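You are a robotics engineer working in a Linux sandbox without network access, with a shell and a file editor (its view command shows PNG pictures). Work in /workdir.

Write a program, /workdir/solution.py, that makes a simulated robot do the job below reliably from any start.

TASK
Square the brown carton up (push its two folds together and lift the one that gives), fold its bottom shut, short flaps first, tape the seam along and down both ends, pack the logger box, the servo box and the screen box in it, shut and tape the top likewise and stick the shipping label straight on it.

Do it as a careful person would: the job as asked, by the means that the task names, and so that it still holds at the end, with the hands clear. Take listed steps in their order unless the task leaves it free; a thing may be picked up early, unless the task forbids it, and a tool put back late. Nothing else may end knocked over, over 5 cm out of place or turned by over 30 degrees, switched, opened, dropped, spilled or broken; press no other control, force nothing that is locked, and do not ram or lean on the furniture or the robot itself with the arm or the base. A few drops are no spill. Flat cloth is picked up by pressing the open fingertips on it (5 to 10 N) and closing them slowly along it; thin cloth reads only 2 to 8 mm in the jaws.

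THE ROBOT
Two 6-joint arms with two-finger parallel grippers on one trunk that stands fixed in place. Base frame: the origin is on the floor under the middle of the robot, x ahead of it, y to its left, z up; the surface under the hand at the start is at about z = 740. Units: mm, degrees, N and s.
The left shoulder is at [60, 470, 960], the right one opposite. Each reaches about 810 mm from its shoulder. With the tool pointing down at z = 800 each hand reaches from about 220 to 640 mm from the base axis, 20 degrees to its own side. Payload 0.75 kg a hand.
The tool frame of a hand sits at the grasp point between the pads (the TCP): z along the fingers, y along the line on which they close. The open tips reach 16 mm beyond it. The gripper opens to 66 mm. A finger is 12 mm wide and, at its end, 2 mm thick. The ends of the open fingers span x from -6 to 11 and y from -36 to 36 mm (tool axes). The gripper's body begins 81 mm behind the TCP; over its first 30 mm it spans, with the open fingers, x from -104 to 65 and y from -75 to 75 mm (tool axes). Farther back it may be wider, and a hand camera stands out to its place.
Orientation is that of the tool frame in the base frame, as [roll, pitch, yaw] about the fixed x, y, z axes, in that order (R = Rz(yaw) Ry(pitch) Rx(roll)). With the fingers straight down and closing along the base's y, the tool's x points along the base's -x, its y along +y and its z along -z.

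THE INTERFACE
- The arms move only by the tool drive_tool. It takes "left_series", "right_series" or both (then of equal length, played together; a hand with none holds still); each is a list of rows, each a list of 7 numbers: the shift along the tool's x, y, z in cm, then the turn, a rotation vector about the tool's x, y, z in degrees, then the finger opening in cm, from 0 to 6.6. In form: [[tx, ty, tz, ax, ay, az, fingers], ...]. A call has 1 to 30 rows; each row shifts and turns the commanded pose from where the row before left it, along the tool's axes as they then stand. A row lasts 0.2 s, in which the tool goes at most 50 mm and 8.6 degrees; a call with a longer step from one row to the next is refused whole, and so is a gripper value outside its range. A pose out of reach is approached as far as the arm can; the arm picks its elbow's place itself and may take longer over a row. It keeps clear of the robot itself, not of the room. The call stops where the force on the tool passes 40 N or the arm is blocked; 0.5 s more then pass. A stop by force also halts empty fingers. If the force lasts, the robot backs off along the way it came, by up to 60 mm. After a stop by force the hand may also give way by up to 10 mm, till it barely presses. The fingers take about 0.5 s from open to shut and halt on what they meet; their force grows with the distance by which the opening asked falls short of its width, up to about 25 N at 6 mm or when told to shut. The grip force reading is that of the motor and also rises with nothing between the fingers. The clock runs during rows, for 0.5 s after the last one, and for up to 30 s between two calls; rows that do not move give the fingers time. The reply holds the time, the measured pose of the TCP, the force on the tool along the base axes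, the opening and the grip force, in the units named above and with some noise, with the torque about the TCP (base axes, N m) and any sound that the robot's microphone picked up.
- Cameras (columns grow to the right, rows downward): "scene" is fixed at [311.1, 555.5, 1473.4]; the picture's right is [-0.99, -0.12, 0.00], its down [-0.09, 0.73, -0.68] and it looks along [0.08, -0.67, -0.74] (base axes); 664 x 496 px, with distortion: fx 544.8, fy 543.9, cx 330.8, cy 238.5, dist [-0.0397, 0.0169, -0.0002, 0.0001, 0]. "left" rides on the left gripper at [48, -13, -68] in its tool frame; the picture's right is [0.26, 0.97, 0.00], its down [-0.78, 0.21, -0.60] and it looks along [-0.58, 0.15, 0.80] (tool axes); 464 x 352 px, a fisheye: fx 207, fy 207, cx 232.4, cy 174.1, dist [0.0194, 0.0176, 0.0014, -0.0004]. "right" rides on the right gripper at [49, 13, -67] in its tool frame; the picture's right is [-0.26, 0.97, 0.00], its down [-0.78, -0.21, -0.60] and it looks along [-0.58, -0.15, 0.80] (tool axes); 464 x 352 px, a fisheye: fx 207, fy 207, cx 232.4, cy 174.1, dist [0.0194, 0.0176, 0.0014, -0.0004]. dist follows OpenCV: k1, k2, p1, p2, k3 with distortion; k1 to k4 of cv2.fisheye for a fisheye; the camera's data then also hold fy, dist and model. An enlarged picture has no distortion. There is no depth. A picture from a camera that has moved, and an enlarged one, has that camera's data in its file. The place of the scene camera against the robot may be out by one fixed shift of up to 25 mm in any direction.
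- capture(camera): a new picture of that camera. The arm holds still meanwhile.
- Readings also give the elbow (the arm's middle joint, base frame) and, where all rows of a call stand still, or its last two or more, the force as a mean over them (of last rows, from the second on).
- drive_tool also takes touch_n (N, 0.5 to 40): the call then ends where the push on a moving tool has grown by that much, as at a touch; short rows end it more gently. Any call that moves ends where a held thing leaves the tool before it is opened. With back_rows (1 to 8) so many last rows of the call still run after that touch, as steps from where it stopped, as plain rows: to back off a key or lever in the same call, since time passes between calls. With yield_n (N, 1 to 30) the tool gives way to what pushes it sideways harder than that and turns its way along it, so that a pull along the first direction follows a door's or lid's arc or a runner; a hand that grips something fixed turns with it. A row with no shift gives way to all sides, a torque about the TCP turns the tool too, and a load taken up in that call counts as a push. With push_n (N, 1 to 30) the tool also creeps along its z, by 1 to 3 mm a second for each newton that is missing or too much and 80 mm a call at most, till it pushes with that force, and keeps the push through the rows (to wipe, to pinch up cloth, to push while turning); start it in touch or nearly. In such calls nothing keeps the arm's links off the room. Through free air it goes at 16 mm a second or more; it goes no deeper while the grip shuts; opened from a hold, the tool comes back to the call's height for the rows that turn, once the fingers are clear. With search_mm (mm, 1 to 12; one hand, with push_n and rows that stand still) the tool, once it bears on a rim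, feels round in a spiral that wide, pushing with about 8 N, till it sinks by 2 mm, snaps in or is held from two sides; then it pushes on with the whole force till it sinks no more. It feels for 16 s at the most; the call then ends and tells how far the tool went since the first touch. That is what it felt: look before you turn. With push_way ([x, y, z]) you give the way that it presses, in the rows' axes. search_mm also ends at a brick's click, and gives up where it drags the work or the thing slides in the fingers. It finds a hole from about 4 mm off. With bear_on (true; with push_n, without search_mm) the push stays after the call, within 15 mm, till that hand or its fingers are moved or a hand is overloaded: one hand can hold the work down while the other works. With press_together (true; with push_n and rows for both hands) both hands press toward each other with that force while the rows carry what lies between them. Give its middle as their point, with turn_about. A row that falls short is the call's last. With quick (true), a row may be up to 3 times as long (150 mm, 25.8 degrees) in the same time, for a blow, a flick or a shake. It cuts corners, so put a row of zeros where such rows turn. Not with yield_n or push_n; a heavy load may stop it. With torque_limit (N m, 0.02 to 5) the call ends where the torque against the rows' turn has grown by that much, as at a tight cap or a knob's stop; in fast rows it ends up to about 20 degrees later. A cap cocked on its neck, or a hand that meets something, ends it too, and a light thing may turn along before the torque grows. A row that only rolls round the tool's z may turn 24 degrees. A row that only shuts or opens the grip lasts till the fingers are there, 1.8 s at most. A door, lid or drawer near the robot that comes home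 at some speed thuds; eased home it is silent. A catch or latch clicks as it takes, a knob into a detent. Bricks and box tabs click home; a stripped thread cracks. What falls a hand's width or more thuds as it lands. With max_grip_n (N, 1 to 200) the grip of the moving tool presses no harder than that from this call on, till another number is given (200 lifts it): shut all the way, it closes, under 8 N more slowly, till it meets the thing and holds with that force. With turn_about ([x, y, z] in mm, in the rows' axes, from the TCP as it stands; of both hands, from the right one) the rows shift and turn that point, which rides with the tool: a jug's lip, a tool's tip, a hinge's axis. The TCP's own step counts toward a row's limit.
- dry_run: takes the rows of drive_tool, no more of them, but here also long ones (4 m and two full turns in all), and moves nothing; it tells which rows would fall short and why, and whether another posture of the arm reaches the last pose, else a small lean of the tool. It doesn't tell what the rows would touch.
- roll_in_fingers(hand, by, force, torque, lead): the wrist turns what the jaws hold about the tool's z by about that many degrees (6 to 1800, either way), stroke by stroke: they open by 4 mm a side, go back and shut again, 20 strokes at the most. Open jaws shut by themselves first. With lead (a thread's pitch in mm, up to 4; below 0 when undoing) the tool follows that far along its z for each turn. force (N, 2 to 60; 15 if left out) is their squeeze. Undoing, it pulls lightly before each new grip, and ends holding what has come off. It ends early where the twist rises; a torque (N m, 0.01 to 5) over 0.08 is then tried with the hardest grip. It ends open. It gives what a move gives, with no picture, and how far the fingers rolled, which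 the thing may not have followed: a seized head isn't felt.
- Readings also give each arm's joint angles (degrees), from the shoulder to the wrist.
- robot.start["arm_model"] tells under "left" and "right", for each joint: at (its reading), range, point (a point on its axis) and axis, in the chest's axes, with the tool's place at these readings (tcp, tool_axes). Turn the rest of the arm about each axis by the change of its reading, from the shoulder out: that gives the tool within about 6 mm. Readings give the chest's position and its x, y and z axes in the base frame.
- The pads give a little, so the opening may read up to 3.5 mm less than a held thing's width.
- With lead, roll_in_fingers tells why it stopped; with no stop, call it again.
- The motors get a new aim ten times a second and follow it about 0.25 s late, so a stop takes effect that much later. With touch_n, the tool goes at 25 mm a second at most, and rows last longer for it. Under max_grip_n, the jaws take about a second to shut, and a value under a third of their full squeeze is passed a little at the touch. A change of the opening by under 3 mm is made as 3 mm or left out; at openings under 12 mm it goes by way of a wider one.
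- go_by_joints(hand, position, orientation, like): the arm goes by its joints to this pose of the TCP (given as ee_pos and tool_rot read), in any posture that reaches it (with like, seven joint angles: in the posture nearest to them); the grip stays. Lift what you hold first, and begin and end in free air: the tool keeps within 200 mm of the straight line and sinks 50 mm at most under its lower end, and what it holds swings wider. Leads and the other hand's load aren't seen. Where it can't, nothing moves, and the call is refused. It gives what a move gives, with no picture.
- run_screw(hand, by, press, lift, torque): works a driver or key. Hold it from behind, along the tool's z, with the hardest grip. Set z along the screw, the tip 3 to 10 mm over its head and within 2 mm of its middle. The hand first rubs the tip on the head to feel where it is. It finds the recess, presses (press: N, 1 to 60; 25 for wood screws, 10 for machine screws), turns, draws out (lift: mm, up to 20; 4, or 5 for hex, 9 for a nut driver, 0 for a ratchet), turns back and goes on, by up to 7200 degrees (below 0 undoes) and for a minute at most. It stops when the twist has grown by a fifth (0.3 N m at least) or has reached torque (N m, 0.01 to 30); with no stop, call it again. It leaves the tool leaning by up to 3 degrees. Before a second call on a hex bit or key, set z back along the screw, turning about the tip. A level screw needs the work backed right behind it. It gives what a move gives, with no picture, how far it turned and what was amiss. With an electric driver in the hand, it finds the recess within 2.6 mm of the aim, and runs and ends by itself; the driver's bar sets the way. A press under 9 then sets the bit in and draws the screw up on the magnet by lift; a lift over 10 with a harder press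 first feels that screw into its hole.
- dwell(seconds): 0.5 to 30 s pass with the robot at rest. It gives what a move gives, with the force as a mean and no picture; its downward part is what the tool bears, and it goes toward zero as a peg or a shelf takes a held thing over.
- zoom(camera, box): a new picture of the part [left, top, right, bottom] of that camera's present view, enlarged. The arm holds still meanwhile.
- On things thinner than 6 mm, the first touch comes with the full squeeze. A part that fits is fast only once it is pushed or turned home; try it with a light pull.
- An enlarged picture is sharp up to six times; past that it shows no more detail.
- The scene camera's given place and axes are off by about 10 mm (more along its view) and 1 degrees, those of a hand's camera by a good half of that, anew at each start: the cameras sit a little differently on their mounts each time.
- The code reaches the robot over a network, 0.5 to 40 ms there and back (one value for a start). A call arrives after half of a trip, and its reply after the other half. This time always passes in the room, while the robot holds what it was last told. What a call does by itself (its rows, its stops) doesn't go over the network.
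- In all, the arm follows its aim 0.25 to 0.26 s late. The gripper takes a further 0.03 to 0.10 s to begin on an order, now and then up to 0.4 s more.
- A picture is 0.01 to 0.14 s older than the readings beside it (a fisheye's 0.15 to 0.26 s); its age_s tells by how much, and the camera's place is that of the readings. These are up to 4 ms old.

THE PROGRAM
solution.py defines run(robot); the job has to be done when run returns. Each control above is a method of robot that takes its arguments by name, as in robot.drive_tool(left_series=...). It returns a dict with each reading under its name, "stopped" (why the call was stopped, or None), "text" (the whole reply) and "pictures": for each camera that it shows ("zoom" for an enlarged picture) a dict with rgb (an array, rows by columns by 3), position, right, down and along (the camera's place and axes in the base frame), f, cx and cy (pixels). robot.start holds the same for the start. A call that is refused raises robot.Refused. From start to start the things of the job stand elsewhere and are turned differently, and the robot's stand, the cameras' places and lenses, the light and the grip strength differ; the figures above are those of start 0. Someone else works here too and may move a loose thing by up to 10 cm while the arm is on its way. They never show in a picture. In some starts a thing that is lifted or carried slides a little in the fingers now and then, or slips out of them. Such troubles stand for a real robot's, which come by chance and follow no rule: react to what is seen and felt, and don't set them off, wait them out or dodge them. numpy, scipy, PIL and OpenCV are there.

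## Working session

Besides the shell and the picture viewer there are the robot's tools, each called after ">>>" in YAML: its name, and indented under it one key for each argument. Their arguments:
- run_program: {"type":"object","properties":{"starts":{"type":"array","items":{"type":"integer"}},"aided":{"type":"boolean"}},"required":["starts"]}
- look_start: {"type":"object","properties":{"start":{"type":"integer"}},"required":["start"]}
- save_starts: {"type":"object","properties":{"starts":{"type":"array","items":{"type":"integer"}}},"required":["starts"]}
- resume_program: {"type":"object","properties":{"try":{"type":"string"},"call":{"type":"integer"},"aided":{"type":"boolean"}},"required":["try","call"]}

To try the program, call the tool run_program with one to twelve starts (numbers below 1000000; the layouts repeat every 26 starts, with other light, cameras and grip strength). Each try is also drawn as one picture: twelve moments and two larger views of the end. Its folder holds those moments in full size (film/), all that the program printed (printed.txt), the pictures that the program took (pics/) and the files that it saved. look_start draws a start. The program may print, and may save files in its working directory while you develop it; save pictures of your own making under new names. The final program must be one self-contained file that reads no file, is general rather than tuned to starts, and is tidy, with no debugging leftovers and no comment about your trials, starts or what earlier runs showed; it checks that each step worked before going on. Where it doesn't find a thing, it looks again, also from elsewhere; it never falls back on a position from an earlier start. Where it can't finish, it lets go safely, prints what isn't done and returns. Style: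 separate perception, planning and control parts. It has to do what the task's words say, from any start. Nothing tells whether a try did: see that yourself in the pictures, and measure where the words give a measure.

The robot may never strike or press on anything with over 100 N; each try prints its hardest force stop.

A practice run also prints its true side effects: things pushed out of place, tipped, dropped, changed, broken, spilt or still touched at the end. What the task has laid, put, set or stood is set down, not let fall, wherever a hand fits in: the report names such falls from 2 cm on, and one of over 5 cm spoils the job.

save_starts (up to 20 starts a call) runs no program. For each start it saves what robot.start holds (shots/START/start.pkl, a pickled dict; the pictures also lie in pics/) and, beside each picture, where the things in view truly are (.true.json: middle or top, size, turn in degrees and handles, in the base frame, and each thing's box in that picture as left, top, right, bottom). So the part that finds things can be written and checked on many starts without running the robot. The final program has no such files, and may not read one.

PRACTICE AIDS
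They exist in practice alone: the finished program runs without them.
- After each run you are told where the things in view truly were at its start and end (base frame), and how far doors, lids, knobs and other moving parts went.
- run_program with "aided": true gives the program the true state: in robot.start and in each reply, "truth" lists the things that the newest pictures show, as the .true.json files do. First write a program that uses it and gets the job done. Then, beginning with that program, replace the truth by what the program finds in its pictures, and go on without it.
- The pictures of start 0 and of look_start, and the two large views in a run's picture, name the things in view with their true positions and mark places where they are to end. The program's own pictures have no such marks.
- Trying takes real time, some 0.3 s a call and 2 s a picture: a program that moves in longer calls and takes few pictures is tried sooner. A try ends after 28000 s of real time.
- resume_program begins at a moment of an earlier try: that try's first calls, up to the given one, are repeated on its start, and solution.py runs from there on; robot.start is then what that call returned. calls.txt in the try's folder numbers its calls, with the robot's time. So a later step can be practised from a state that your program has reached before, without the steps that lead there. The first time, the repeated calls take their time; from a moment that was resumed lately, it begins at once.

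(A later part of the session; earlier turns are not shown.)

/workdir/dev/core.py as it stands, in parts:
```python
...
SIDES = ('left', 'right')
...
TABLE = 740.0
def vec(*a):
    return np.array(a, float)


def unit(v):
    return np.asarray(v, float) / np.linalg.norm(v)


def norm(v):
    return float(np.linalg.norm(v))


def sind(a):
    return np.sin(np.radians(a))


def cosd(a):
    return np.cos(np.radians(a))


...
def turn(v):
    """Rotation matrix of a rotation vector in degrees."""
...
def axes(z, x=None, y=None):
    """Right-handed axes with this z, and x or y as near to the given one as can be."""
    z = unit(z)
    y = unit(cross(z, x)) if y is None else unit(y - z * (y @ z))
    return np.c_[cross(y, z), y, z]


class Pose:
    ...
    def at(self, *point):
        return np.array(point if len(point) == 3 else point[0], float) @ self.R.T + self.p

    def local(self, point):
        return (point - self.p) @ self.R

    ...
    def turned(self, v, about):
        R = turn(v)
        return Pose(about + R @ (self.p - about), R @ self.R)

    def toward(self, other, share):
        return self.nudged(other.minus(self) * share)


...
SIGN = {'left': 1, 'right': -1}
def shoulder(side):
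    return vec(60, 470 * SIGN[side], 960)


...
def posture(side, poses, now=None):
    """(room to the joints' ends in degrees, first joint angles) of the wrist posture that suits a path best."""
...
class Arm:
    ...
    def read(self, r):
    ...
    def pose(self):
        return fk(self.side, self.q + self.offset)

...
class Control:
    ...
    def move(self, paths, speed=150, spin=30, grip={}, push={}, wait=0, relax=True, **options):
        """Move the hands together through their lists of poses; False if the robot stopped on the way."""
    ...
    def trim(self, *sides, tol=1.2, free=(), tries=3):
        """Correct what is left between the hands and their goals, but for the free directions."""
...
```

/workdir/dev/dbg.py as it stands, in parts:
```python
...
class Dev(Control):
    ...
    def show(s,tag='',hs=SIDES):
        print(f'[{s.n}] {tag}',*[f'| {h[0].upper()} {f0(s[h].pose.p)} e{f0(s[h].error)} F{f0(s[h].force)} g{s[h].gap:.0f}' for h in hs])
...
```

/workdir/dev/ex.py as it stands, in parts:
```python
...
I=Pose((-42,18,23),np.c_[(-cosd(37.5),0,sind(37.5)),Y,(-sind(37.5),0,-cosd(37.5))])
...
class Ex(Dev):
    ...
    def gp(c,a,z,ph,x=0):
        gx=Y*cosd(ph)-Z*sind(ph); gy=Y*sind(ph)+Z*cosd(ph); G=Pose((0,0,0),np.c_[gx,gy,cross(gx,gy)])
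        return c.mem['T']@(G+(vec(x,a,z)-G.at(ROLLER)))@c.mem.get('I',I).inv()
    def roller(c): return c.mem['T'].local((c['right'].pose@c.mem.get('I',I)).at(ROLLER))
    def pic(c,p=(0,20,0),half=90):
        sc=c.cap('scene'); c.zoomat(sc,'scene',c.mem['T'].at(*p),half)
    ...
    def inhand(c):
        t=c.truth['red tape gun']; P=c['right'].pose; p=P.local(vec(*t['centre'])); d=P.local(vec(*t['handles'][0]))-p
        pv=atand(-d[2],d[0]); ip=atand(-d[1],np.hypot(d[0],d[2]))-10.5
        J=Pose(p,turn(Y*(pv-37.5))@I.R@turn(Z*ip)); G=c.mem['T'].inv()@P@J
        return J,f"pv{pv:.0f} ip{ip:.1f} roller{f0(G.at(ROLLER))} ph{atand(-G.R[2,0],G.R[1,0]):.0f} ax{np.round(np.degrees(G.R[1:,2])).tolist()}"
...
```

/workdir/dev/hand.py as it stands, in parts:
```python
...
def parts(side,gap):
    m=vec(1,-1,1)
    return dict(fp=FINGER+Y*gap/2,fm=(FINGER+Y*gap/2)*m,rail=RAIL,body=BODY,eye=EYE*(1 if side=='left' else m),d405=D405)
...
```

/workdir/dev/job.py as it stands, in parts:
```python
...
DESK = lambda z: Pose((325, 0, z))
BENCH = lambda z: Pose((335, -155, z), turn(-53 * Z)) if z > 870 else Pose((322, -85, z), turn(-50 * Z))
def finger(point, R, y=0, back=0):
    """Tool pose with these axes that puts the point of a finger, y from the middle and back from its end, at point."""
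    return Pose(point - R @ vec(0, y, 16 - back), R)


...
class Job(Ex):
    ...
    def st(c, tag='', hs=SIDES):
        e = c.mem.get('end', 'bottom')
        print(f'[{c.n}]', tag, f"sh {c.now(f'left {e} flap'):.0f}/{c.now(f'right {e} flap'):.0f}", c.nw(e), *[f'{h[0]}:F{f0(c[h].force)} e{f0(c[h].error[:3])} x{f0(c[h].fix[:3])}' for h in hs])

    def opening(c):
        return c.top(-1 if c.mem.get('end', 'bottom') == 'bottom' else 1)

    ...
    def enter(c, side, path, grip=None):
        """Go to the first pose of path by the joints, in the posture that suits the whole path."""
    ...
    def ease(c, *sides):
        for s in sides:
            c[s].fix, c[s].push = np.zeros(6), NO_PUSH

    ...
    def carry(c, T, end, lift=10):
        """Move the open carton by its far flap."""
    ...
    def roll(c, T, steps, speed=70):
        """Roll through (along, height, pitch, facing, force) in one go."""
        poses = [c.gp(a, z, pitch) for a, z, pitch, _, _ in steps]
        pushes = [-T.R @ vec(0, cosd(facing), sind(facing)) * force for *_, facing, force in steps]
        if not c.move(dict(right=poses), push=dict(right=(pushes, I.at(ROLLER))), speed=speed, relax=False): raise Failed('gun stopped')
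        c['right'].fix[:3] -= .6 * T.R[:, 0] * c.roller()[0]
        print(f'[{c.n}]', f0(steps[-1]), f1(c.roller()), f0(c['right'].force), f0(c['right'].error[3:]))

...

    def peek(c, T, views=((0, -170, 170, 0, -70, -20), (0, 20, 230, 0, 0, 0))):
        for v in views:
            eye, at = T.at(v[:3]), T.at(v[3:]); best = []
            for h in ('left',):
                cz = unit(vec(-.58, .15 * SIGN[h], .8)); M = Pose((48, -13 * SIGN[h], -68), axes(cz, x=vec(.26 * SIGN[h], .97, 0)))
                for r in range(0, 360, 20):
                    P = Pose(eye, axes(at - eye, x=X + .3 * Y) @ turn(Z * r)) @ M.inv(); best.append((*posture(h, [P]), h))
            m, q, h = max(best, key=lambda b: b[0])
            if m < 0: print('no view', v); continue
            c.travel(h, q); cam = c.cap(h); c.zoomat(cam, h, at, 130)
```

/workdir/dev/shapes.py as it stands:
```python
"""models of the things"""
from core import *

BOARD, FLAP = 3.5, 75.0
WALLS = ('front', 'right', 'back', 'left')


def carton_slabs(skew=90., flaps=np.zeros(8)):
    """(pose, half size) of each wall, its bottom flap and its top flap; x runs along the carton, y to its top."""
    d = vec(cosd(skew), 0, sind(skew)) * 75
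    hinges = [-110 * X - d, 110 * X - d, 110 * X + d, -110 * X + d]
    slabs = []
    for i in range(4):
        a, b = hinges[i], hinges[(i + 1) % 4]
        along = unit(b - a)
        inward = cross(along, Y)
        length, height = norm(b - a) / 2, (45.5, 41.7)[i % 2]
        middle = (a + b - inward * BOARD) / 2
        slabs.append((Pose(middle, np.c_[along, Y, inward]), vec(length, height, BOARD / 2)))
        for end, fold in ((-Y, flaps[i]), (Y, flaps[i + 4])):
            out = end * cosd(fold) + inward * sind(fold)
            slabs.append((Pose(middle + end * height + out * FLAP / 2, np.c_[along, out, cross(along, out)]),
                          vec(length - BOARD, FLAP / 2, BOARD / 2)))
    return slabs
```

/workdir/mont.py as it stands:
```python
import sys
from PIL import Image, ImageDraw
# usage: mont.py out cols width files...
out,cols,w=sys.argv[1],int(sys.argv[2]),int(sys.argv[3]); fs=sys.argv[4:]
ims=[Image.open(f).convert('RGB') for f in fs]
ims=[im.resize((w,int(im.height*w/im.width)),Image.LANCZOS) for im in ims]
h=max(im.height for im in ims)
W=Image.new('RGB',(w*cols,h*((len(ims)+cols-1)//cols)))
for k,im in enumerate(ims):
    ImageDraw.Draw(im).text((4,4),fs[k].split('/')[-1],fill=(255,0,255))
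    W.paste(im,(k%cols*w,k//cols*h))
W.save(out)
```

View /workdir/runs/080_start0/film.png

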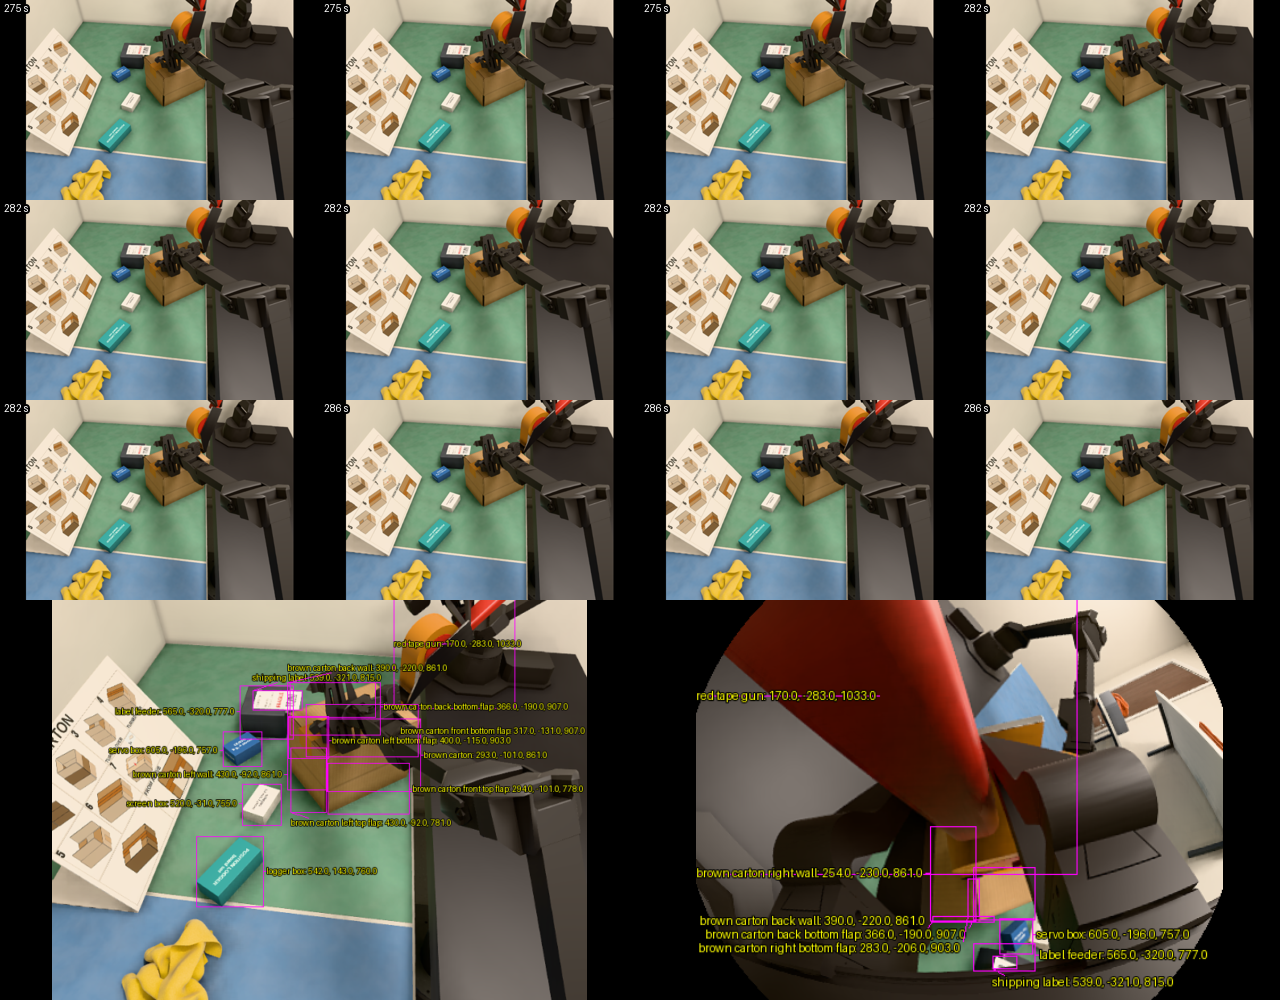

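```bash
cd /workdir; cat > solution.py <<'E'
import sys; sys.path.insert(0,'/workdir/dev')
from job import *
def run(robot):
    c=Job(robot,0); T=c.mem['T']; R=c['right']
    look = lambda: (c.cap('scene'), print('      ', c.inhand()[1]))
    _, a, z = c.roller()
    for s in [(a - 3, z - 3, 56, 110, 8), (a - 7, z - 10, 45, 150, 7), (a - 5, z - 20, 42, 180, 11)]+[(a - 5, d, 42, 180, 11) for d in (-25,-35,-45,-56)]:
        c.roll(T,[s],50); w=R.pose.at(0,0,-200)-shoulder('right'); print('     ',f0(R.q),f0(w),f1(R.moment)); look()
    for pitch in (47, 51, 55):
        c.roll(T, [(a - 5, -56, pitch, 180, 8)]); look()
        if 'snap' in c.reply['text']: break
    c.ease('right')
    c.move(dict(right=[c.gp(a - 25, -52, 48), c.gp(a - 25, 50, 52)]), speed=100)
    L=c['left']; c.ease('left'); L.goal = L.pose
    c.move(dict(left=[L.goal + Z * 30, L.goal + Z * 110 + T.R @ vec(-120, 120, 0)]), speed=100)
    c.pic((0,0,0),90); c.cap('right')
    c.peek(T,((-120,-190,90,0,-100,-20),))
E
cat runs/080_start0/calls.txt | tail -4
```

```text
206 281.1 s drive_tool
207 281.8 s drive_tool
208 281.8 s capture
209 285.8 s drive_tool
```

>>> resume_program:
  try: "080_start0"
  call: 208
  aided: true

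```text
start 0: the program crashed; ended at 289 s after 11 calls; force stops 1, the hardest at 43 N; side effects: parcel back bottom is still touched; parcel gun is still touched; picture: runs/081_start0/film.png
truly, at the start (base frame, mm): brown carton middle [324.0, -44.0, 742.0], turned -94.0 degrees; logger box middle [542.0, 143.0, 760.0], turned -27.0 degrees; brown carton inside top [284.0, -41.0, 818.0], turned -94.0 degrees; servo box middle [605.0, -196.0, 757.0], turned 141.0 degrees; screen box middle [520.0, -31.0, 755.0], turned 75.0 degrees; shipping label middle [539.0, -321.0, 815.0], turned -87.0 degrees; brown carton back top flap middle [396.0, -200.0, 751.0], turned to 0.0 degrees (shut 90.0, open 0.0); brown carton back wall middle [312.0, -194.0, 751.0], turned to 178.0 degrees (shut 90.0, open 0.0); brown carton back bottom flap middle [229.0, -187.0, 751.0], turned to 0.0 degrees (shut 90.0, open 0.0); brown carton front top flap middle [407.0, -51.0, 742.0], turned to 0.0 degrees (shut 90.0, open 0.0); label feeder middle [565.0, -320.0, 777.0], turned -87.0 degrees; brown carton left top flap middle [406.0, -15.0, 748.0], turned to 0.0 degrees (shut 90.0, open 0.0); brown carton left wall middle [327.0, -9.0, 748.0], turned to 2.0 degrees (shut 90.0, open 0.0); brown carton front bottom flap middle [240.0, -38.0, 742.0], turned to 0.0 degrees (shut 90.0, open 0.0); brown carton left bottom flap middle [247.0, -3.0, 748.0], turned to 0.0 degrees (shut 90.0, open 0.0); red tape gun middle [458.0, -501.0, 769.0], turned 3.0 degrees
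truly, at the end (base frame, mm): brown carton middle [293.0, -101.0, 861.0], turned -142.0 degrees; logger box middle [542.0, 143.0, 760.0], turned -27.0 degrees; servo box middle [605.0, -196.0, 757.0], turned 141.0 degrees; screen box middle [520.0, -31.0, 755.0], turned 75.0 degrees; shipping label middle [539.0, -321.0, 815.0], turned -87.0 degrees; brown carton left bottom flap middle [400.0, -115.0, 903.0], turned to 89.7 degrees (shut 90.0, open 0.0); red tape gun middle [173.0, -288.0, 1032.0], turned 39.0 degrees; brown carton back bottom flap middle [366.0, -190.0, 907.0], turned to 90.0 degrees (shut 90.0, open 0.0); brown carton left wall middle [430.0, -91.0, 861.0], turned to 90.6 degrees (shut 90.0, open 0.0); brown carton front bottom flap middle [317.0, -131.0, 907.0], turned to 90.0 degrees (shut 90.0, open 0.0); brown carton back wall middle [390.0, -220.0, 861.0], turned to 89.4 degrees (shut 90.0, open 0.0); brown carton right bottom flap middle [283.0, -206.0, 903.0], turned to 89.7 degrees (shut 90.0, open 0.0); brown carton left top flap middle [430.0, -91.0, 781.0], turned to 0.0 degrees (shut 90.0, open 0.0); brown carton right wall middle [254.0, -230.0, 861.0], turned to 90.6 degrees (shut 90.0, open 0.0); brown carton front top flap middle [294.0, -101.0, 778.0], turned to 1.4 degrees (shut 90.0, open 0.0); label feeder middle [565.0, -320.0, 777.0], turned -87.0 degrees
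truly, parts that move: brown carton back top flap turns from 90 (shut) to 0 (open) degrees: 0 at the start, 0 to 0 on the way, 0 at the end; brown carton back wall turns from 90 (shut) to 0 (open) degrees: 178 at the start, 89.4 to 178 on the way, 89.4 at the end; brown carton back bottom flap turns from 90 (shut) to 0 (open) degrees: 0 at the start, 0 to 90 on the way, 90 at the end; brown carton front top flap turns from 90 (shut) to 0 (open) degrees: 0 at the start, 0 to 1.7 on the way, 1.4 at the end; brown carton left top flap turns from 90 (shut) to 0 (open) degrees: 0 at the start, 0 to 0 on the way, 0 at the end; brown carton left wall turns from 90 (shut) to 0 (open) degrees: 2 at the start, 2 to 90.6 on the way, 90.6 at the end; brown carton front bottom flap turns from 90 (shut) to 0 (open) degrees: 0 at the start, 0 to 90 on the way, 90 at the end; brown carton left bottom flap turns from 90 (shut) to 0 (open) degrees: 0 at the start, 0 to 89.7 on the way, 89.7 at the end
resumed; match 0.03 call 217
[218] [-136 2 56 110 8] [-1.8 -140.9 -0.3] [7 2 -0] [-1 1 -0]
      [8 -39 138 59 91 36] [151 21 226] [-0.3 0.1 -0.2]
       pv38 ip2.4 roller[-2 -131 4] ph55 ax[-0.0, -0.0]
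[220] [-140 -5 45 150 7] [0.8 -136.6 1.8] [7 1 -1] [0 -1 -0]
      [-8 -49 149 62 100 16] [107 -16 189] [-0.4 0.2 -0.2]
       pv38 ip2.6 roller[1 -127 8] ph42 ax[-0.0, -0.0]
[222] [-138 -15 42 180 11] [0.4 -127.2 0.2] [3 -2 2] [1 -3 0]
      [-12 -50 153 63 101 7] [99 -22 169] [-0.6 0.3 -0.3]
       pv38 ip2.7 roller[1 -118 8] ph36 ax[0.0, 1.0]
[224] [-138 -25 42 180 11] [-6.5 -121.7 3.4] [-16 -11 18] [3 -5 2]
      [-12 -49 155 63 101 3] [98 -22 162] [-0.1 0.3 0.2]
       pv36 ip0.7 roller[-0 -119 7] ph35 ax[1.0, 2.0]
[226] [-138 -35 42 180 11] [-12.2 -119.7 1.6] [-25 -12 28] [4 -6 3]
      [-12 -48 156 63 102 -0] [100 -22 154] [0.4 0.2 0.5]
       pv34 ip0.6 roller[0 -119 7] ph34 ax[0.0, 2.0]
[228] STOP stopped in row 1 (right hand): the force on the tool passed its limit at 43 N (the readings are from after the
Traceback (most recent call last):
  File "solution.py", line 8, in run
    c.roll(T,[s],50); w=R.pose.at(0,0,-200)-shoulder('right'); print('     ',f0(R.q),f0(w),f1(R.moment)); look()
    ~~~~~~^^^^^^^^^^
  File "/workdir/dev/job.py", line 180, in roll
    if not c.move(dict(right=poses), push=dict(right=(pushes, I.at(ROLLER))), speed=speed, relax=False): raise Failed('gun stopped')
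                                                                                                         ^^^^^^^^^^^^^^^^^^^^^^^^^^^
core.Failed: gun stopped
```

```bash
cd /workdir; cat > solution.py <<'E'
import sys; sys.path.insert(0,'/workdir/dev')
from job import *
def run(robot):
    c=Job(robot,0); T=c.mem['T']; R=c['right']
    look = lambda: (c.cap('scene'), print('      ', c.inhand()[1]))
    _, a, z = c.roller(); d=11.5-z
    true=np.interp(d,[1,3,5,7,12],[-111,-114,-117,-120,-125]); ip=np.degrees((true-a)/196); print('ip',ip)
    grip=I.local(np.zeros(3)); c.mem['I']=I@Pose().turned(Z*ip,grip); print(c.roller())
    for s in [[(-126, 4, 58, 110, 5), (-129, -4, 47, 110, 4), (-128, -14, 43, 130, 4)], [(-125, -16, 43, 180, 9)]]+[[(-121, -56, 43, 180, 11)]]:
        c.roll(T,s,50); w=R.pose.at(0,0,-200)-shoulder('right'); print('     ',f0(R.q),f0(w),f1(R.moment)); look()
    for pitch in (48, 52, 56, 60):
        c.roll(T, [(-121, -56, pitch, 180, 8)]); sn='snap' in c.reply['text']; look()
        if sn: break
    c.ease('right')
    c.move(dict(right=[c.gp(-150, -52, 48), c.gp(-150, 50, 52)]), speed=100)
    L=c['left']; c.ease('left'); L.goal = L.pose
    c.move(dict(left=[L.goal + Z * 30, L.goal + Z * 110 + T.R @ vec(-120, 120, 0)]), speed=100)
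    c.pic((0,0,0),90); c.cap('right')
    c.peek(T,((-120,-190,90,0,-100,-20),))
E
sed -i "s/push=dict(right=(pushes, I.at(ROLLER)))/push=dict(right=(pushes, c.mem.get('I', I).at(ROLLER)))/" dev/job.py
```

```text
(no output)
```

>>> resume_program:
  try: "080_start0"
  call: 208
  aided: true

```text
start 0: the program ran to its end; ended at 298 s after 17 calls; force stops 0; side effects: parcel gun is still touched; picture: runs/082_start0/film.png
truly, at the start (base frame, mm): brown carton middle [324.0, -44.0, 742.0], turned -94.0 degrees; logger box middle [542.0, 143.0, 760.0], turned -27.0 degrees; brown carton inside top [284.0, -41.0, 818.0], turned -94.0 degrees; servo box middle [605.0, -196.0, 757.0], turned 141.0 degrees; screen box middle [520.0, -31.0, 755.0], turned 75.0 degrees; shipping label middle [539.0, -321.0, 815.0], turned -87.0 degrees; brown carton back top flap middle [396.0, -200.0, 751.0], turned to 0.0 degrees (shut 90.0, open 0.0); brown carton back wall middle [312.0, -194.0, 751.0], turned to 178.0 degrees (shut 90.0, open 0.0); brown carton back bottom flap middle [229.0, -187.0, 751.0], turned to 0.0 degrees (shut 90.0, open 0.0); brown carton front top flap middle [407.0, -51.0, 742.0], turned to 0.0 degrees (shut 90.0, open 0.0); label feeder middle [565.0, -320.0, 777.0], turned -87.0 degrees; brown carton left top flap middle [406.0, -15.0, 748.0], turned to 0.0 degrees (shut 90.0, open 0.0); brown carton left wall middle [327.0, -9.0, 748.0], turned to 2.0 degrees (shut 90.0, open 0.0); brown carton front bottom flap middle [240.0, -38.0, 742.0], turned to 0.0 degrees (shut 90.0, open 0.0); brown carton left bottom flap middle [247.0, -3.0, 748.0], turned to 0.0 degrees (shut 90.0, open 0.0); red tape gun middle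 [458.0, -501.0, 769.0], turned 3.0 degrees
truly, at the end (base frame, mm): brown carton middle [292.0, -99.0, 861.0], turned -142.0 degrees; logger box middle [542.0, 143.0, 760.0], turned -27.0 degrees; brown carton inside top [340.0, -160.0, 901.0], turned -142.0 degrees; servo box middle [605.0, -196.0, 757.0], turned 141.0 degrees; screen box middle [520.0, -31.0, 755.0], turned 75.0 degrees; shipping label middle [539.0, -321.0, 815.0], turned -87.0 degrees; red tape gun middle [187.0, -286.0, 1095.0], turned 38.0 degrees; brown carton right bottom flap middle [282.0, -204.0, 903.0], turned to 89.7 degrees (shut 90.0, open 0.0); brown carton right wall middle [253.0, -229.0, 861.0], turned to 90.6 degrees (shut 90.0, open 0.0); brown carton front bottom flap middle [316.0, -129.0, 907.0], turned to 90.0 degrees (shut 90.0, open 0.0); brown carton right top flap middle [253.0, -228.0, 782.0], turned to -0.0 degrees (shut 90.0, open 0.0); brown carton back bottom flap middle [365.0, -189.0, 907.0], turned to 90.0 degrees (shut 90.0, open 0.0); brown carton back wall middle [389.0, -219.0, 861.0], turned to 89.4 degrees (shut 90.0, open 0.0); brown carton front top flap middle [293.0, -101.0, 778.0], turned to 2.3 degrees (shut 90.0, open 0.0); brown carton left bottom flap middle [399.0, -114.0, 903.0], turned to 89.7 degrees (shut 90.0, open 0.0); brown carton left wall middle [429.0, -90.0, 861.0], turned to 90.6 degrees (shut 90.0, open 0.0)
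truly, parts that move: brown carton back top flap turns from 90 (shut) to 0 (open) degrees: 0 at the start, 0 to 0 on the way, 0 at the end; brown carton back wall turns from 90 (shut) to 0 (open) degrees: 178 at the start, 89.4 to 178 on the way, 89.4 at the end; brown carton back bottom flap turns from 90 (shut) to 0 (open) degrees: 0 at the start, 0 to 90 on the way, 90 at the end; brown carton front top flap turns from 90 (shut) to 0 (open) degrees: 0 at the start, 0 to 2.3 on the way, 2.3 at the end; brown carton left top flap turns from 90 (shut) to 0 (open) degrees: 0 at the start, 0 to 0 on the way, 0 at the end; brown carton left wall turns from 90 (shut) to 0 (open) degrees: 2 at the start, 2 to 90.6 on the way, 90.6 at the end; brown carton front bottom flap turns from 90 (shut) to 0 (open) degrees: 0 at the start, 0 to 90 on the way, 90 at the end; brown carton left bottom flap turns from 90 (shut) to 0 (open) degrees: 0 at the start, 0 to 89.7 on the way, 89.7 at the end
resumed; match 0.03 call 217
ip 3.824829496690806
[   2.5 -120.1    7.5]
[218] [-128 -14 43 130 4] [-2.4 -129.5 -12.2] [7 1 -1] [0 1 -0]
      [-4 -46 151 61 96 17] [115 -9 177] [-0.4 0.2 -0.2]
       pv38 ip2.7 roller[-3 -130 -14] ph45 ax[0.0, -1.0]
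[220] >> heard: rip
[220] [-125 -16 43 180 9] [-0.8 -122.5 -11.2] [-5 -6 -2] [0 -0 -0]
      [-4 -45 151 62 94 16] [117 -8 175] [-0.8 0.8 0.3]
       pv37 ip2.1 roller[3 -125 -14] ph44 ax[-1.0, 0.0]
[222] >> heard: rip
[222] [-121 -56 43 180 11] [1.0 -121.0 -52.0] [-5 -6 3] [0 1 -1]
      [-3 -40 156 61 89 8] [121 -7 136] [-0.7 1.2 0.2]
       pv37 ip0.8 roller[6 -127 -58] ph46 ax[-2.0, -0.0]
[224] >> heard: snap
[224] [-121 -56 48 180 8] [0.1 -121.7 -51.8] [-12 -8 -6] [0 0 -1]
       pv36 ip0.5 roller[7 -130 -57] ph51 ax[-2.0, 1.0]
   travel left 2 2 hops [ 87.7  41.4  71.1 101.6 -28.9  14.5]
```

```bash
cd /workdir; ls runs/082_start0/pics/*.png; python3 mont.py tmp/m.png 2 640 $(ls runs/082_start0/pics/*.png | tail -4)
```

```text
runs/082_start0/pics/248_scene.png
runs/082_start0/pics/250_scene.png
runs/082_start0/pics/252_scene.png
runs/082_start0/pics/254_scene.png
runs/082_start0/pics/256_scene.png
runs/082_start0/pics/259_scene.png
runs/082_start0/pics/260_zoom.png
runs/082_start0/pics/261_right.png
runs/082_start0/pics/264_left.png
runs/082_start0/pics/265_zoom.png
```

View /workdir/tmp/m.png

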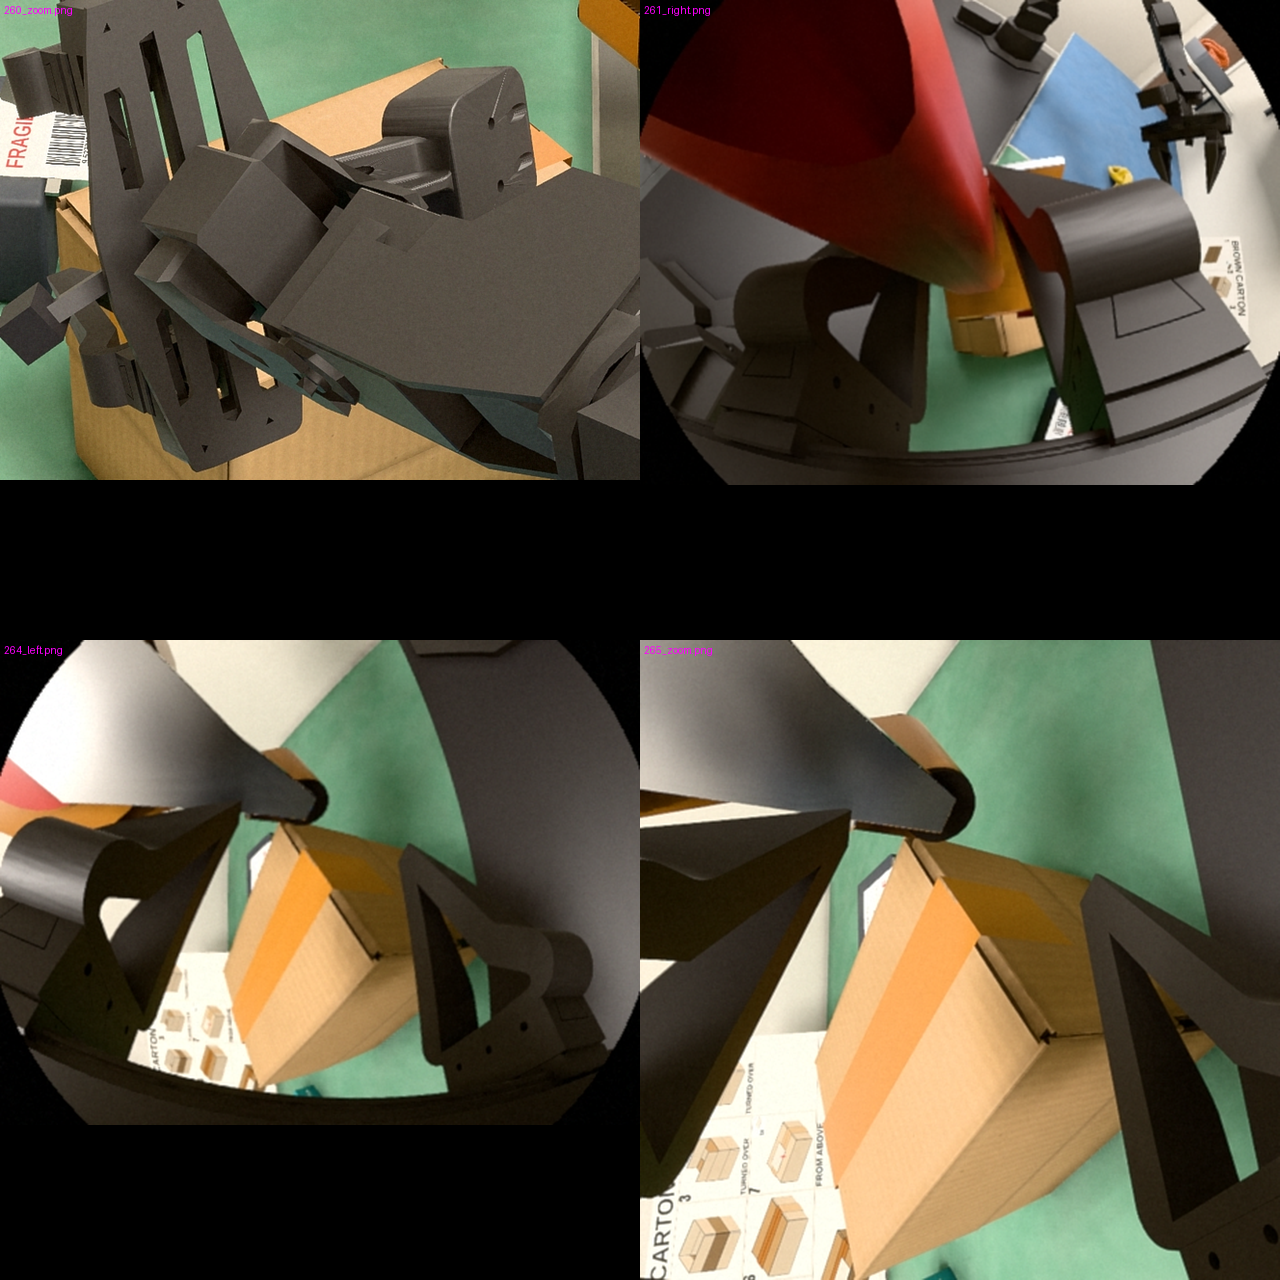

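```bash
cd /workdir
python3 - <<'E'
s=open('dev/job.py').read()
a=s.index("        _, a, z = c.roller()\n        c.roll(T, [(a - 2") if "(a - 2, z - 2" in s else s.index("        _, a, z = c.roller()\n")
b=s.index("    def peek")
new='''        _, a, z = c.roller()
        slip = np.degrees((np.interp(level - z, [1, 3, 5, 7, 12], [-111, -114, -117, -120, -125]) - a) / 196); print('   slip', slip)
        c.mem['I'] = I @ Pose().turned(Z * slip, I.local(np.zeros(3)))
        c.roll(T, [(-126, 4, 58, 110, 5), (-129, -4, 47, 110, 4), (-128, -14, 43, 130, 4), (-125, -16, 43, 180, 9), (-121, -56, 43, 180, 11)], 50); look()
        for pitch in (48, 52, 56, 60):
            c.roll(T, [(-121, -56, pitch, 180, 8)])
            if 'snap' in c.reply['text']: break
        look()
        c.ease('right'); c.mem['I'] = I
        c.move(dict(right=[c.gp(-155, -52, 48), c.gp(-155, 50, 52)]), speed=100)
        c.ease('left'); L.goal = L.pose
        c.move(dict(left=[L.goal + Z * 30, L.goal + Z * 110 + T.R @ vec(-120, 120, 0)]), speed=100)

    def return_gun(c):
        R, G, grasp = c['right'], c.mem['G'], c.mem['grasp']
        hang = lambda pivot: grasp + G.R @ vec(190 * (1 - cosd(pivot)), 0, 190 * sind(pivot))
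        P = [hang(37.5) + Z * 120, hang(37.5) + Z * 20]; print(posture('right', P, R.q))
        c.move(dict(right=P), speed=130); c.trim('right'); c.cap('scene'); c.gun()
        c.move(dict(right=[hang(p) for p in (37.5, 28, 19, 9, 0)]), speed=50); R.load = (0, Z); c.move(dict(right=None)); c.st('down', ['right'])
        c.move(dict(right=None), grip=dict(right=44), wait=3)
        c.move(dict(right=grasp + Z * 150), speed=100); c.cap('scene'); c.gun()

    def quarter_turn(c, start, end, wall, point, grip):
        """Clamp the carton between the fingertips of both hands on the walls at +-wall, and set it down turned."""
        up = unit(start.R[2] + end.R[2])
        def hands(carton, gap):
            out = {s: unit(wall) * SIGN[s] * np.sign(end.R[1] @ wall) for s in SIDES}
            return {s: carton @ finger(point + out[s] * (norm(wall) + 1 + gap), axes(-out[s] * cosd(8) - up * sind(8), x=-up)) for s in SIDES}
        way = [start, start + Z * 30] + [start.toward(end, k / 8) + Z * (30 + 25 * sind(180 * k / 8)) for k in range(1, 9)] + [end]
        for s in SIDES:
            c.enter(s, [hands(start, 25)[s] + Z * 90] + [hands(p, 0)[s] for p in way], grip)
        c.move(hands(start, 14)); c.trim(*SIDES); c.move(hands(start, 0), speed=30)
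        press = {s: ([hands(p, 0)[s].R[:, 2] * vec(1, 1, 0) * 10 for p in way], 16 * Z) for s in SIDES}
        c.move(hands(start, 0), push={s: (press[s][0][0], 16 * Z) for s in SIDES}, wait=2); c.show('clamped')
        c.move({s: [hands(p, 0)[s] for p in way[:-1]] for s in SIDES}, push={s: (press[s][0][:-1], 16 * Z) for s in SIDES}, speed=100); c.show('up'); c.box()
        c.move(hands(end, 0), speed=40); c.show('down')
        c.ease(*SIDES)
        c.move(hands(end, 0)); c.move(hands(end, 25), speed=80)
        c.move({s: c[s].goal + Z * 90 for s in SIDES}); c.box()

    def turn_over(c, T):
        start = T - Z * 45.5
        upended = Pose((345, 0, TABLE + 113.5), turn(-80 * Z) @ turn(c.way * 90 * X))
        c.quarter_turn(start, upended, 78.5 * X, vec(0, c.way * 20, 0), 50)
        B = c.box(); R = np.c_[B.R[:, 2], B.R[:, 0], B.R[:, 1]]; R = R * np.sign(np.diag(upended.R.T @ R)); start = Pose(B.p, R)
        c.quarter_turn(start, Pose((345, 0, TABLE + 47.3), turn(-80 * Z) @ turn(180 * X)), 78.5 * X, vec(0, 0, -25), 40)
        c.mem['end'] = 'top'

'''
s=s[:a]+new+s[b:]
open('dev/job.py','w').write(s)
E
cat > tmp/s12.py <<'E'
import sys; sys.path.insert(0,'/workdir/dev')
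from job import *
from hand import parts
def plan(start,end,wall,point,grip):
    up = unit(start.R[2] + end.R[2])
    def hands(carton, gap):
        out = {s: unit(wall) * SIGN[s] * np.sign(end.R[1] @ wall) for s in SIDES}
        return {s: carton @ finger(point + out[s] * (norm(wall) + 1 + gap), axes(-out[s] * cosd(8) - up * sind(8), x=-up)) for s in SIDES}
    way = [start, start + Z * 30] + [start.toward(end, k / 8) + Z * (30 + 25 * sind(180 * k / 8)) for k in range(1, 9)] + [end]
    o=[]
    for s in SIDES:
        P=[hands(start, 25)[s] + Z * 90] + [hands(p, 0)[s] for p in way]+[hands(end,25)[s],hands(end,25)[s]+Z*90]
        m,q=posture(s,P); low=min(min(p.at(v)[:,2].min() for v in parts(s,grip).values()) for p in (P[1],P[-3]))-740
        o.append((round(m),f0(q),round(low),f0(P[1].at(0,0,-200))))
    return o
for way in (1,-1):
  for th in (70,80,90):
    for x,y in ((345,0),(345,-50)):
        up=Pose((x,y,853.5),turn(-th*Z)@turn(way*90*X))
        print(way,th,x,y,plan(BENCH(906)-Z*45.5,up,78.5*X,vec(0,way*20,0),50))
        print('            ',plan(up,Pose((x,y,787.3),turn(-th*Z)@turn(180*X)),78.5*X,vec(0,0,-25),40))
E
python3 tmp/s12.py; tail -3 runs/082_start0/calls.txt; grep -n "" runs/082_start0/calls.txt | sed -n '216,222p'
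```

```text
1 70 345 0 [(27, '[71 25 117 17 -47 35]', 62, '[191 104 882]'), (-10, '[10 44 78 -114 -114 96]', 62, '[545 -364 882]')]
             [(17, '[35 15 139 -45 -65 64]', 14, '[288 292 875]'), (15, '[23 40 88 -96 -88 97]', 14, '[489 -260 875]')]
1 70 345 -50 [(28, '[71 25 117 17 -47 35]', 62, '[191 104 882]'), (-10, '[10 44 78 -114 -114 96]', 62, '[545 -364 882]')]
             [(24, '[43 19 132 -38 -60 63]', 14, '[288 242 875]'), (11, '[17 38 93 -100 -93 94]', 14, '[489 -310 875]')]
1 80 345 0 [(28, '[71 25 117 17 -47 35]', 62, '[191 104 882]'), (-10, '[10 44 78 -114 -114 96]', 62, '[545 -364 882]')]
             [(21, '[28 20 129 -64 -69 73]', 14, '[340 297 875]'), (21, '[23 32 104 -89 -81 89]', 14, '[442 -281 875]')]
1 80 345 -50 [(28, '[71 25 117 17 -47 35]', 62, '[191 104 882]'), (-10, '[10 44 78 -114 -114 96]', 62, '[545 -364 882]')]
             [(23, '[36 23 123 -58 -64 74]', 14, '[340 247 875]'), (18, '[17 30 108 -93 -85 87]', 14, '[442 -331 875]')]
1 90 345 0 [(28, '[71 25 117 17 -47 35]', 62, '[191 104 882]'), (-10, '[10 44 78 -114 -114 96]', 62, '[545 -364 882]')]
             [(23, '[25 26 117 -78 -74 82]', 14, '[391 293 875]'), (23, '[25 26 117 -78 -74 82]', 14, '[391 -293 875]')]
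1 90 345 -50 [(28, '[71 25 117 17 -47 35]', 62, '[191 104 882]'), (-10, '[10 44 78 -114 -114 96]', 62, '[545 -364 882]')]
             [(22, '[31 28 112 -73 -69 83]', 14, '[391 243 875]'), (22, '[17 24 122 -84 -79 80]', 14, '[391 -343 875]')]
-1 70 345 0 [(24, '[83 29 109 47 -52 -75]', 62, '[125 54 882]'), (-2, '[5 34 100 -113 -105 -3]', 62, '[479 -414 882]')]
             [(20, '[55 11 147 -11 -63 -41]', 14, '[201 260 875]'), (13, '[24 28 113 -86 -80 -6]', 14, '[402 -292 875]')]
-1 70 345 -50 [(24, '[83 29 109 47 -52 -75]', 62, '[125 54 882]'), (-2, '[5 34 100 -113 -105 -3]', 62, '[479 -414 882]')]
             [(24, '[61 15 138 -4 -58 -43]', 14, '[201 210 875]'), (12, '[17 26 117 -92 -84 -8]', 14, '[402 -342 875]')]
-1 80 345 0 [(24, '[83 29 109 47 -52 -75]', 62, '[125 54 882]'), (-1, '[5 34 100 -113 -105 -3]', 62, '[479 -414 882]')]
             [(24, '[42 13 143 -36 -65 -31]', 14, '[248 281 875]'), (18, '[27 22 125 -74 -73 -14]', 14, '[350 -297 875]')]
-1 80 345 -50 [(24, '[83 29 109 47 -52 -75]', 62, '[125 54 882]'), (-1, '[5 34 100 -113 -105 -3]', 62, '[479 -414 882]')]
             [(22, '[49 17 136 -29 -60 -32]', 14, '[248 231 875]'), (19, '[19 20 130 -81 -78 -15]', 14, '[350 -347 875]')]
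-1 90 345 0 [(24, '[83 29 109 47 -52 -75]', 62, '[125 54 882]'), (-1, '[5 34 100 -113 -105 -3]', 62, '[479 -414 882]')]
             [(21, '[32 17 136 -58 -68 -22]', 14, '[299 293 875]'), (21, '[32 17 136 -58 -68 -22]', 14, '[299 -293 875]')]
-1 90 345 -50 [(24, '[83 29 109 47 -52 -75]', 62, '[125 54 882]'), (-1, '[5 34 100 -113 -105 -3]', 62, '[479 -414 882]')]
             [(20, '[40 20 129 -51 -63 -22]', 14, '[299 243 875]'), (22, '[23 14 141 -66 -73 -22]', 14, '[299 -343 875]')]
223 297.6 s go_by_joints
224 297.6 s capture
225 297.6 s zoom
216:216 288.0 s capture
217:217 290.5 s drive_tool
218:218 294.1 s drive_tool
219:219 294.1 s capture
220:220 294.1 s zoom
221:221 294.1 s capture
222:222 296.1 s go_by_joints
```

```bash
cd /workdir; python3 - <<'E'
s=open('tmp/s12.py').read()
s=s.replace("def plan(start,end,wall,point,grip):\n    up = unit(start.R[2] + end.R[2])","def plan(start,end,wall,point,grip,b=45):\n    up = start.R[2]*cosd(b) + end.R[2]*sind(b)")
s=s[:s.index("for way in (1,-1)")]+'''
for way in (1,-1):
  for b in (15,30,45,60,75):
    for th,x,y in ((85,345,0),):
        up=Pose((x,y,853.5),turn(-th*Z)@turn(way*90*X))
        print(way,b,plan(BENCH(906)-Z*45.5,up,78.5*X,vec(0,way*20,22),40,b))
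import json,glob
for i in range(26):
    t={t['name']:t for t in json.load(open(glob.glob(f'/workdir/shots/{i}/pics/*scene*.true.json')[0]))['things']}
    print(i,*[f"{n.split()[-1][:4]}{f0(t[n]['centre'][:2])}{t[n]['yaw']:.0f}" for n in ('shipping label','label feeder','red tape gun','logger box','servo box','screen box','brown carton') if n in t])
'''
open('tmp/s12.py','w').write(s)
E
python3 tmp/s12.py
```

```text
1 15 [(23, '[73 21 116 28 -42 -4]', 59, '[181 96 912]'), (-7, '[9 39 81 -113 -111 68]', 59, '[534 -373 912]')]
1 30 [(26, '[72 21 116 23 -42 15]', 65, '[186 100 909]'), (-9, '[9 41 79 -113 -113 84]', 65, '[540 -368 909]')]
1 45 [(29, '[71 21 117 18 -44 33]', 75, '[191 104 904]'), (-11, '[10 42 77 -113 -115 99]', 75, '[545 -364 904]')]
1 60 [(30, '[71 22 117 15 -46 51]', 74, '[195 107 898]'), (-13, '[10 44 76 -112 -117 114]', 74, '[548 -362 898]')]
1 75 [(29, '[70 23 118 13 -49 67]', 68, '[198 109 890]'), (-2, '[10 45 75 69 118 -51]', 68, '[551 -360 890]')]
-1 15 [(24, '[81 24 110 45 -45 -46]', 59, '[136 63 912]'), (13, '[6 32 96 65 108 -149]', 59, '[489 -406 912]')]
-1 30 [(27, '[82 25 109 48 -47 -63]', 65, '[130 58 909]'), (-3, '[5 31 98 66 107 -164]', 65, '[484 -410 909]')]
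-1 45 [(28, '[83 26 109 49 -50 -78]', 75, '[125 54 904]'), (-3, '[5 31 99 -112 -106 0]', 75, '[479 -414 904]')]
-1 60 [(26, '[83 27 108 50 -52 -93]', 74, '[122 52 898]'), (-3, '[4 31 100 -111 -106 -16]', 74, '[475 -417 898]')]
-1 75 [(25, '[84 28 108 49 -55 -107]', 68, '[119 50 890]'), (-3, '[4 32 101 -109 -107 -31]', 68, '[472 -419 890]')]
0 labe[539 -321]-87 feed[565 -320]-87 gun[458 -501]3 box[542 143]-27 box[605 -196]141 box[520 -31]75 cart[324 -44]-94
1 labe[603 -262]-72 feed[628 -254]-72 gun[548 -480]13 box[364 184]-50 box[584 179]-78 box[569 -72]-10 cart[347 -39]-81
2 labe[630 -346]-84 feed[656 -343]-84 gun[432 -519]-2 box[562 185]179 box[381 85]-163 box[584 -85]-15 cart[377 -108]-84
3 labe[630 -380]-90 feed[656 -380]-90 gun[449 -546]10 box[556 28]-103 box[569 125]154 box[627 -256]-9 cart[415 -155]-90
4 labe[626 -242]-108 feed[651 -249]-108 gun[497 -474]-11 box[365 207]55 box[574 119]179 box[638 -90]-134 cart[371 -70]-66
5 labe[562 -310]-98 feed[588 -313]-98 gun[451 -471]-3 box[413 154]134 box[567 37]65 box[604 -144]43 cart[393 -117]-103
6 labe[580 -430]-90 feed[606 -430]-90 gun[385 -601]3 box[458 80]-72 box[581 -155]-5 box[552 -281]-129
7 labe[628 -236]-84 feed[654 -233]-84 gun[498 -458]16 box[454 226]148 box[647 112]126 box[565 6]-163 cart[371 -67]-81
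8 labe[612 -223]-118 feed[635 -235]-118 box[317 213]15 box[456 180]-87 box[608 67]-126 cart[423 -112]-89
9 labe[630 -280]-90 feed[656 -280]-90 gun[449 -446]10 box[611 29]-148 box[583 161]103 box[674 -129]-108
10 labe[621 -350]-83 feed[647 -347]-83 gun[454 -506]3 box[610 100]110 box[591 -210]-102 box[599 -87]175 cart[343 -50]-76
11 labe[669 -407]-95 gun[442 -580]2 box[448 79]-79 box[322 131]-38 box[634 -120]149 cart[395 -150]-51
12 labe[566 -303]-71 feed[590 -295]-71 gun[493 -520]9 box[338 125]-104 box[603 108]-154 box[590 -15]-20
13 labe[611 -282]-85 feed[637 -280]-85 gun[460 -550]35 box[416 98]150 box[609 55]-127 box[640 -103]-38 cart[400 -186]-104
14 labe[590 -321]-97 feed[616 -325]-97 box[601 -39]56 box[397 181]-157 box[576 -185]62
15 labe[630 -280]-90 feed[656 -280]-90 gun[449 -446]10 box[383 202]121 box[609 54]152 box[606 -82]96 cart[415 -55]-90
16 labe[626 -237]-110 feed[650 -246]-110 box[290 148]3 box[522 178]8 box[393 137]-15 cart[372 -62]-97
17 labe[630 -280]-90 feed[656 -280]-90 gun[449 -446]10 box[356 210]100 box[581 150]-161 box[608 -150]102 cart[381 -7]-92
18 labe[580 -280]-90 box[324 138]53 box[438 222]-1 box[613 -155]171 cart[341 -55]-80
19 labe[630 -380]-90 feed[656 -380]-90 gun[449 -546]10 box[391 125]120 box[565 136]-87 box[508 47]-75 cart[415 -155]-90
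20 labe[564 -253]-79 feed[589 -248]-79 box[581 -31]-145 box[449 152]-84 box[583 135]21 cart[283 -27]-87
21 labe[488 -264]-96 feed[514 -267]-96 gun[468 -452]-15 box[526 27]50 box[462 -126]115 box[450 213]-43 cart[294 29]-103
22 labe[617 -226]-98 feed[643 -230]-98 box[370 219]5 box[304 68]176 box[539 197]-100
23 labe[601 -243]-92 feed[627 -243]-92 gun[547 -490]7 box[322 121]113 box[583 -35]80 box[492 116]35 cart[378 -71]-76
24 labe[578 -311]-91 feed[604 -311]-91 gun[418 -528]20 box[387 172]98 box[543 47]-124 box[612 -81]-92 cart[365 -117]-75
25 labe[673 -308]-95 gun[427 -425]12 box[417 166]20 box[611 165]10 box[639 -165]-5
```

```bash
cd /workdir; python3 - <<'E'
s=open('dev/job.py').read()
s=s.replace("def quarter_turn(c, start, end, wall, point, grip):","def quarter_turn(c, start, end, wall, point, grip, roll=45):")
s=s.replace("up = unit(start.R[2] + end.R[2])","up = start.R[2] * cosd(roll) + end.R[2] * sind(roll)")
s=s.replace("turn(-80 * Z) @ turn(c.way * 90 * X))","turn(-85 * Z) @ turn(-90 * X))").replace("vec(0, c.way * 20, 0), 50)","vec(0, -20, 22), 46, 15)").replace("turn(-80 * Z) @ turn(180 * X)","turn(-85 * Z) @ turn(180 * X)")
open('dev/job.py','w').write(s)
E
cat > solution.py <<'E'
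import sys; sys.path.insert(0,'/workdir/dev')
from job import *
def run(robot):
    c=Job(robot,0); T=c.mem['T']; R=c['right']; c.mem['I']=I
    c.return_gun(); T=c.opening(); c.turn_over(T)
    T=c.opening(); print(T.p,T.R)
    if T.R[1,0]>0: T=T@Pose((0,0,0),turn(180*Z))
    c.mem['T']=T; c.carry(T,DESK(T.p[2])); c.opening()
E
```

```text
(no output)
```

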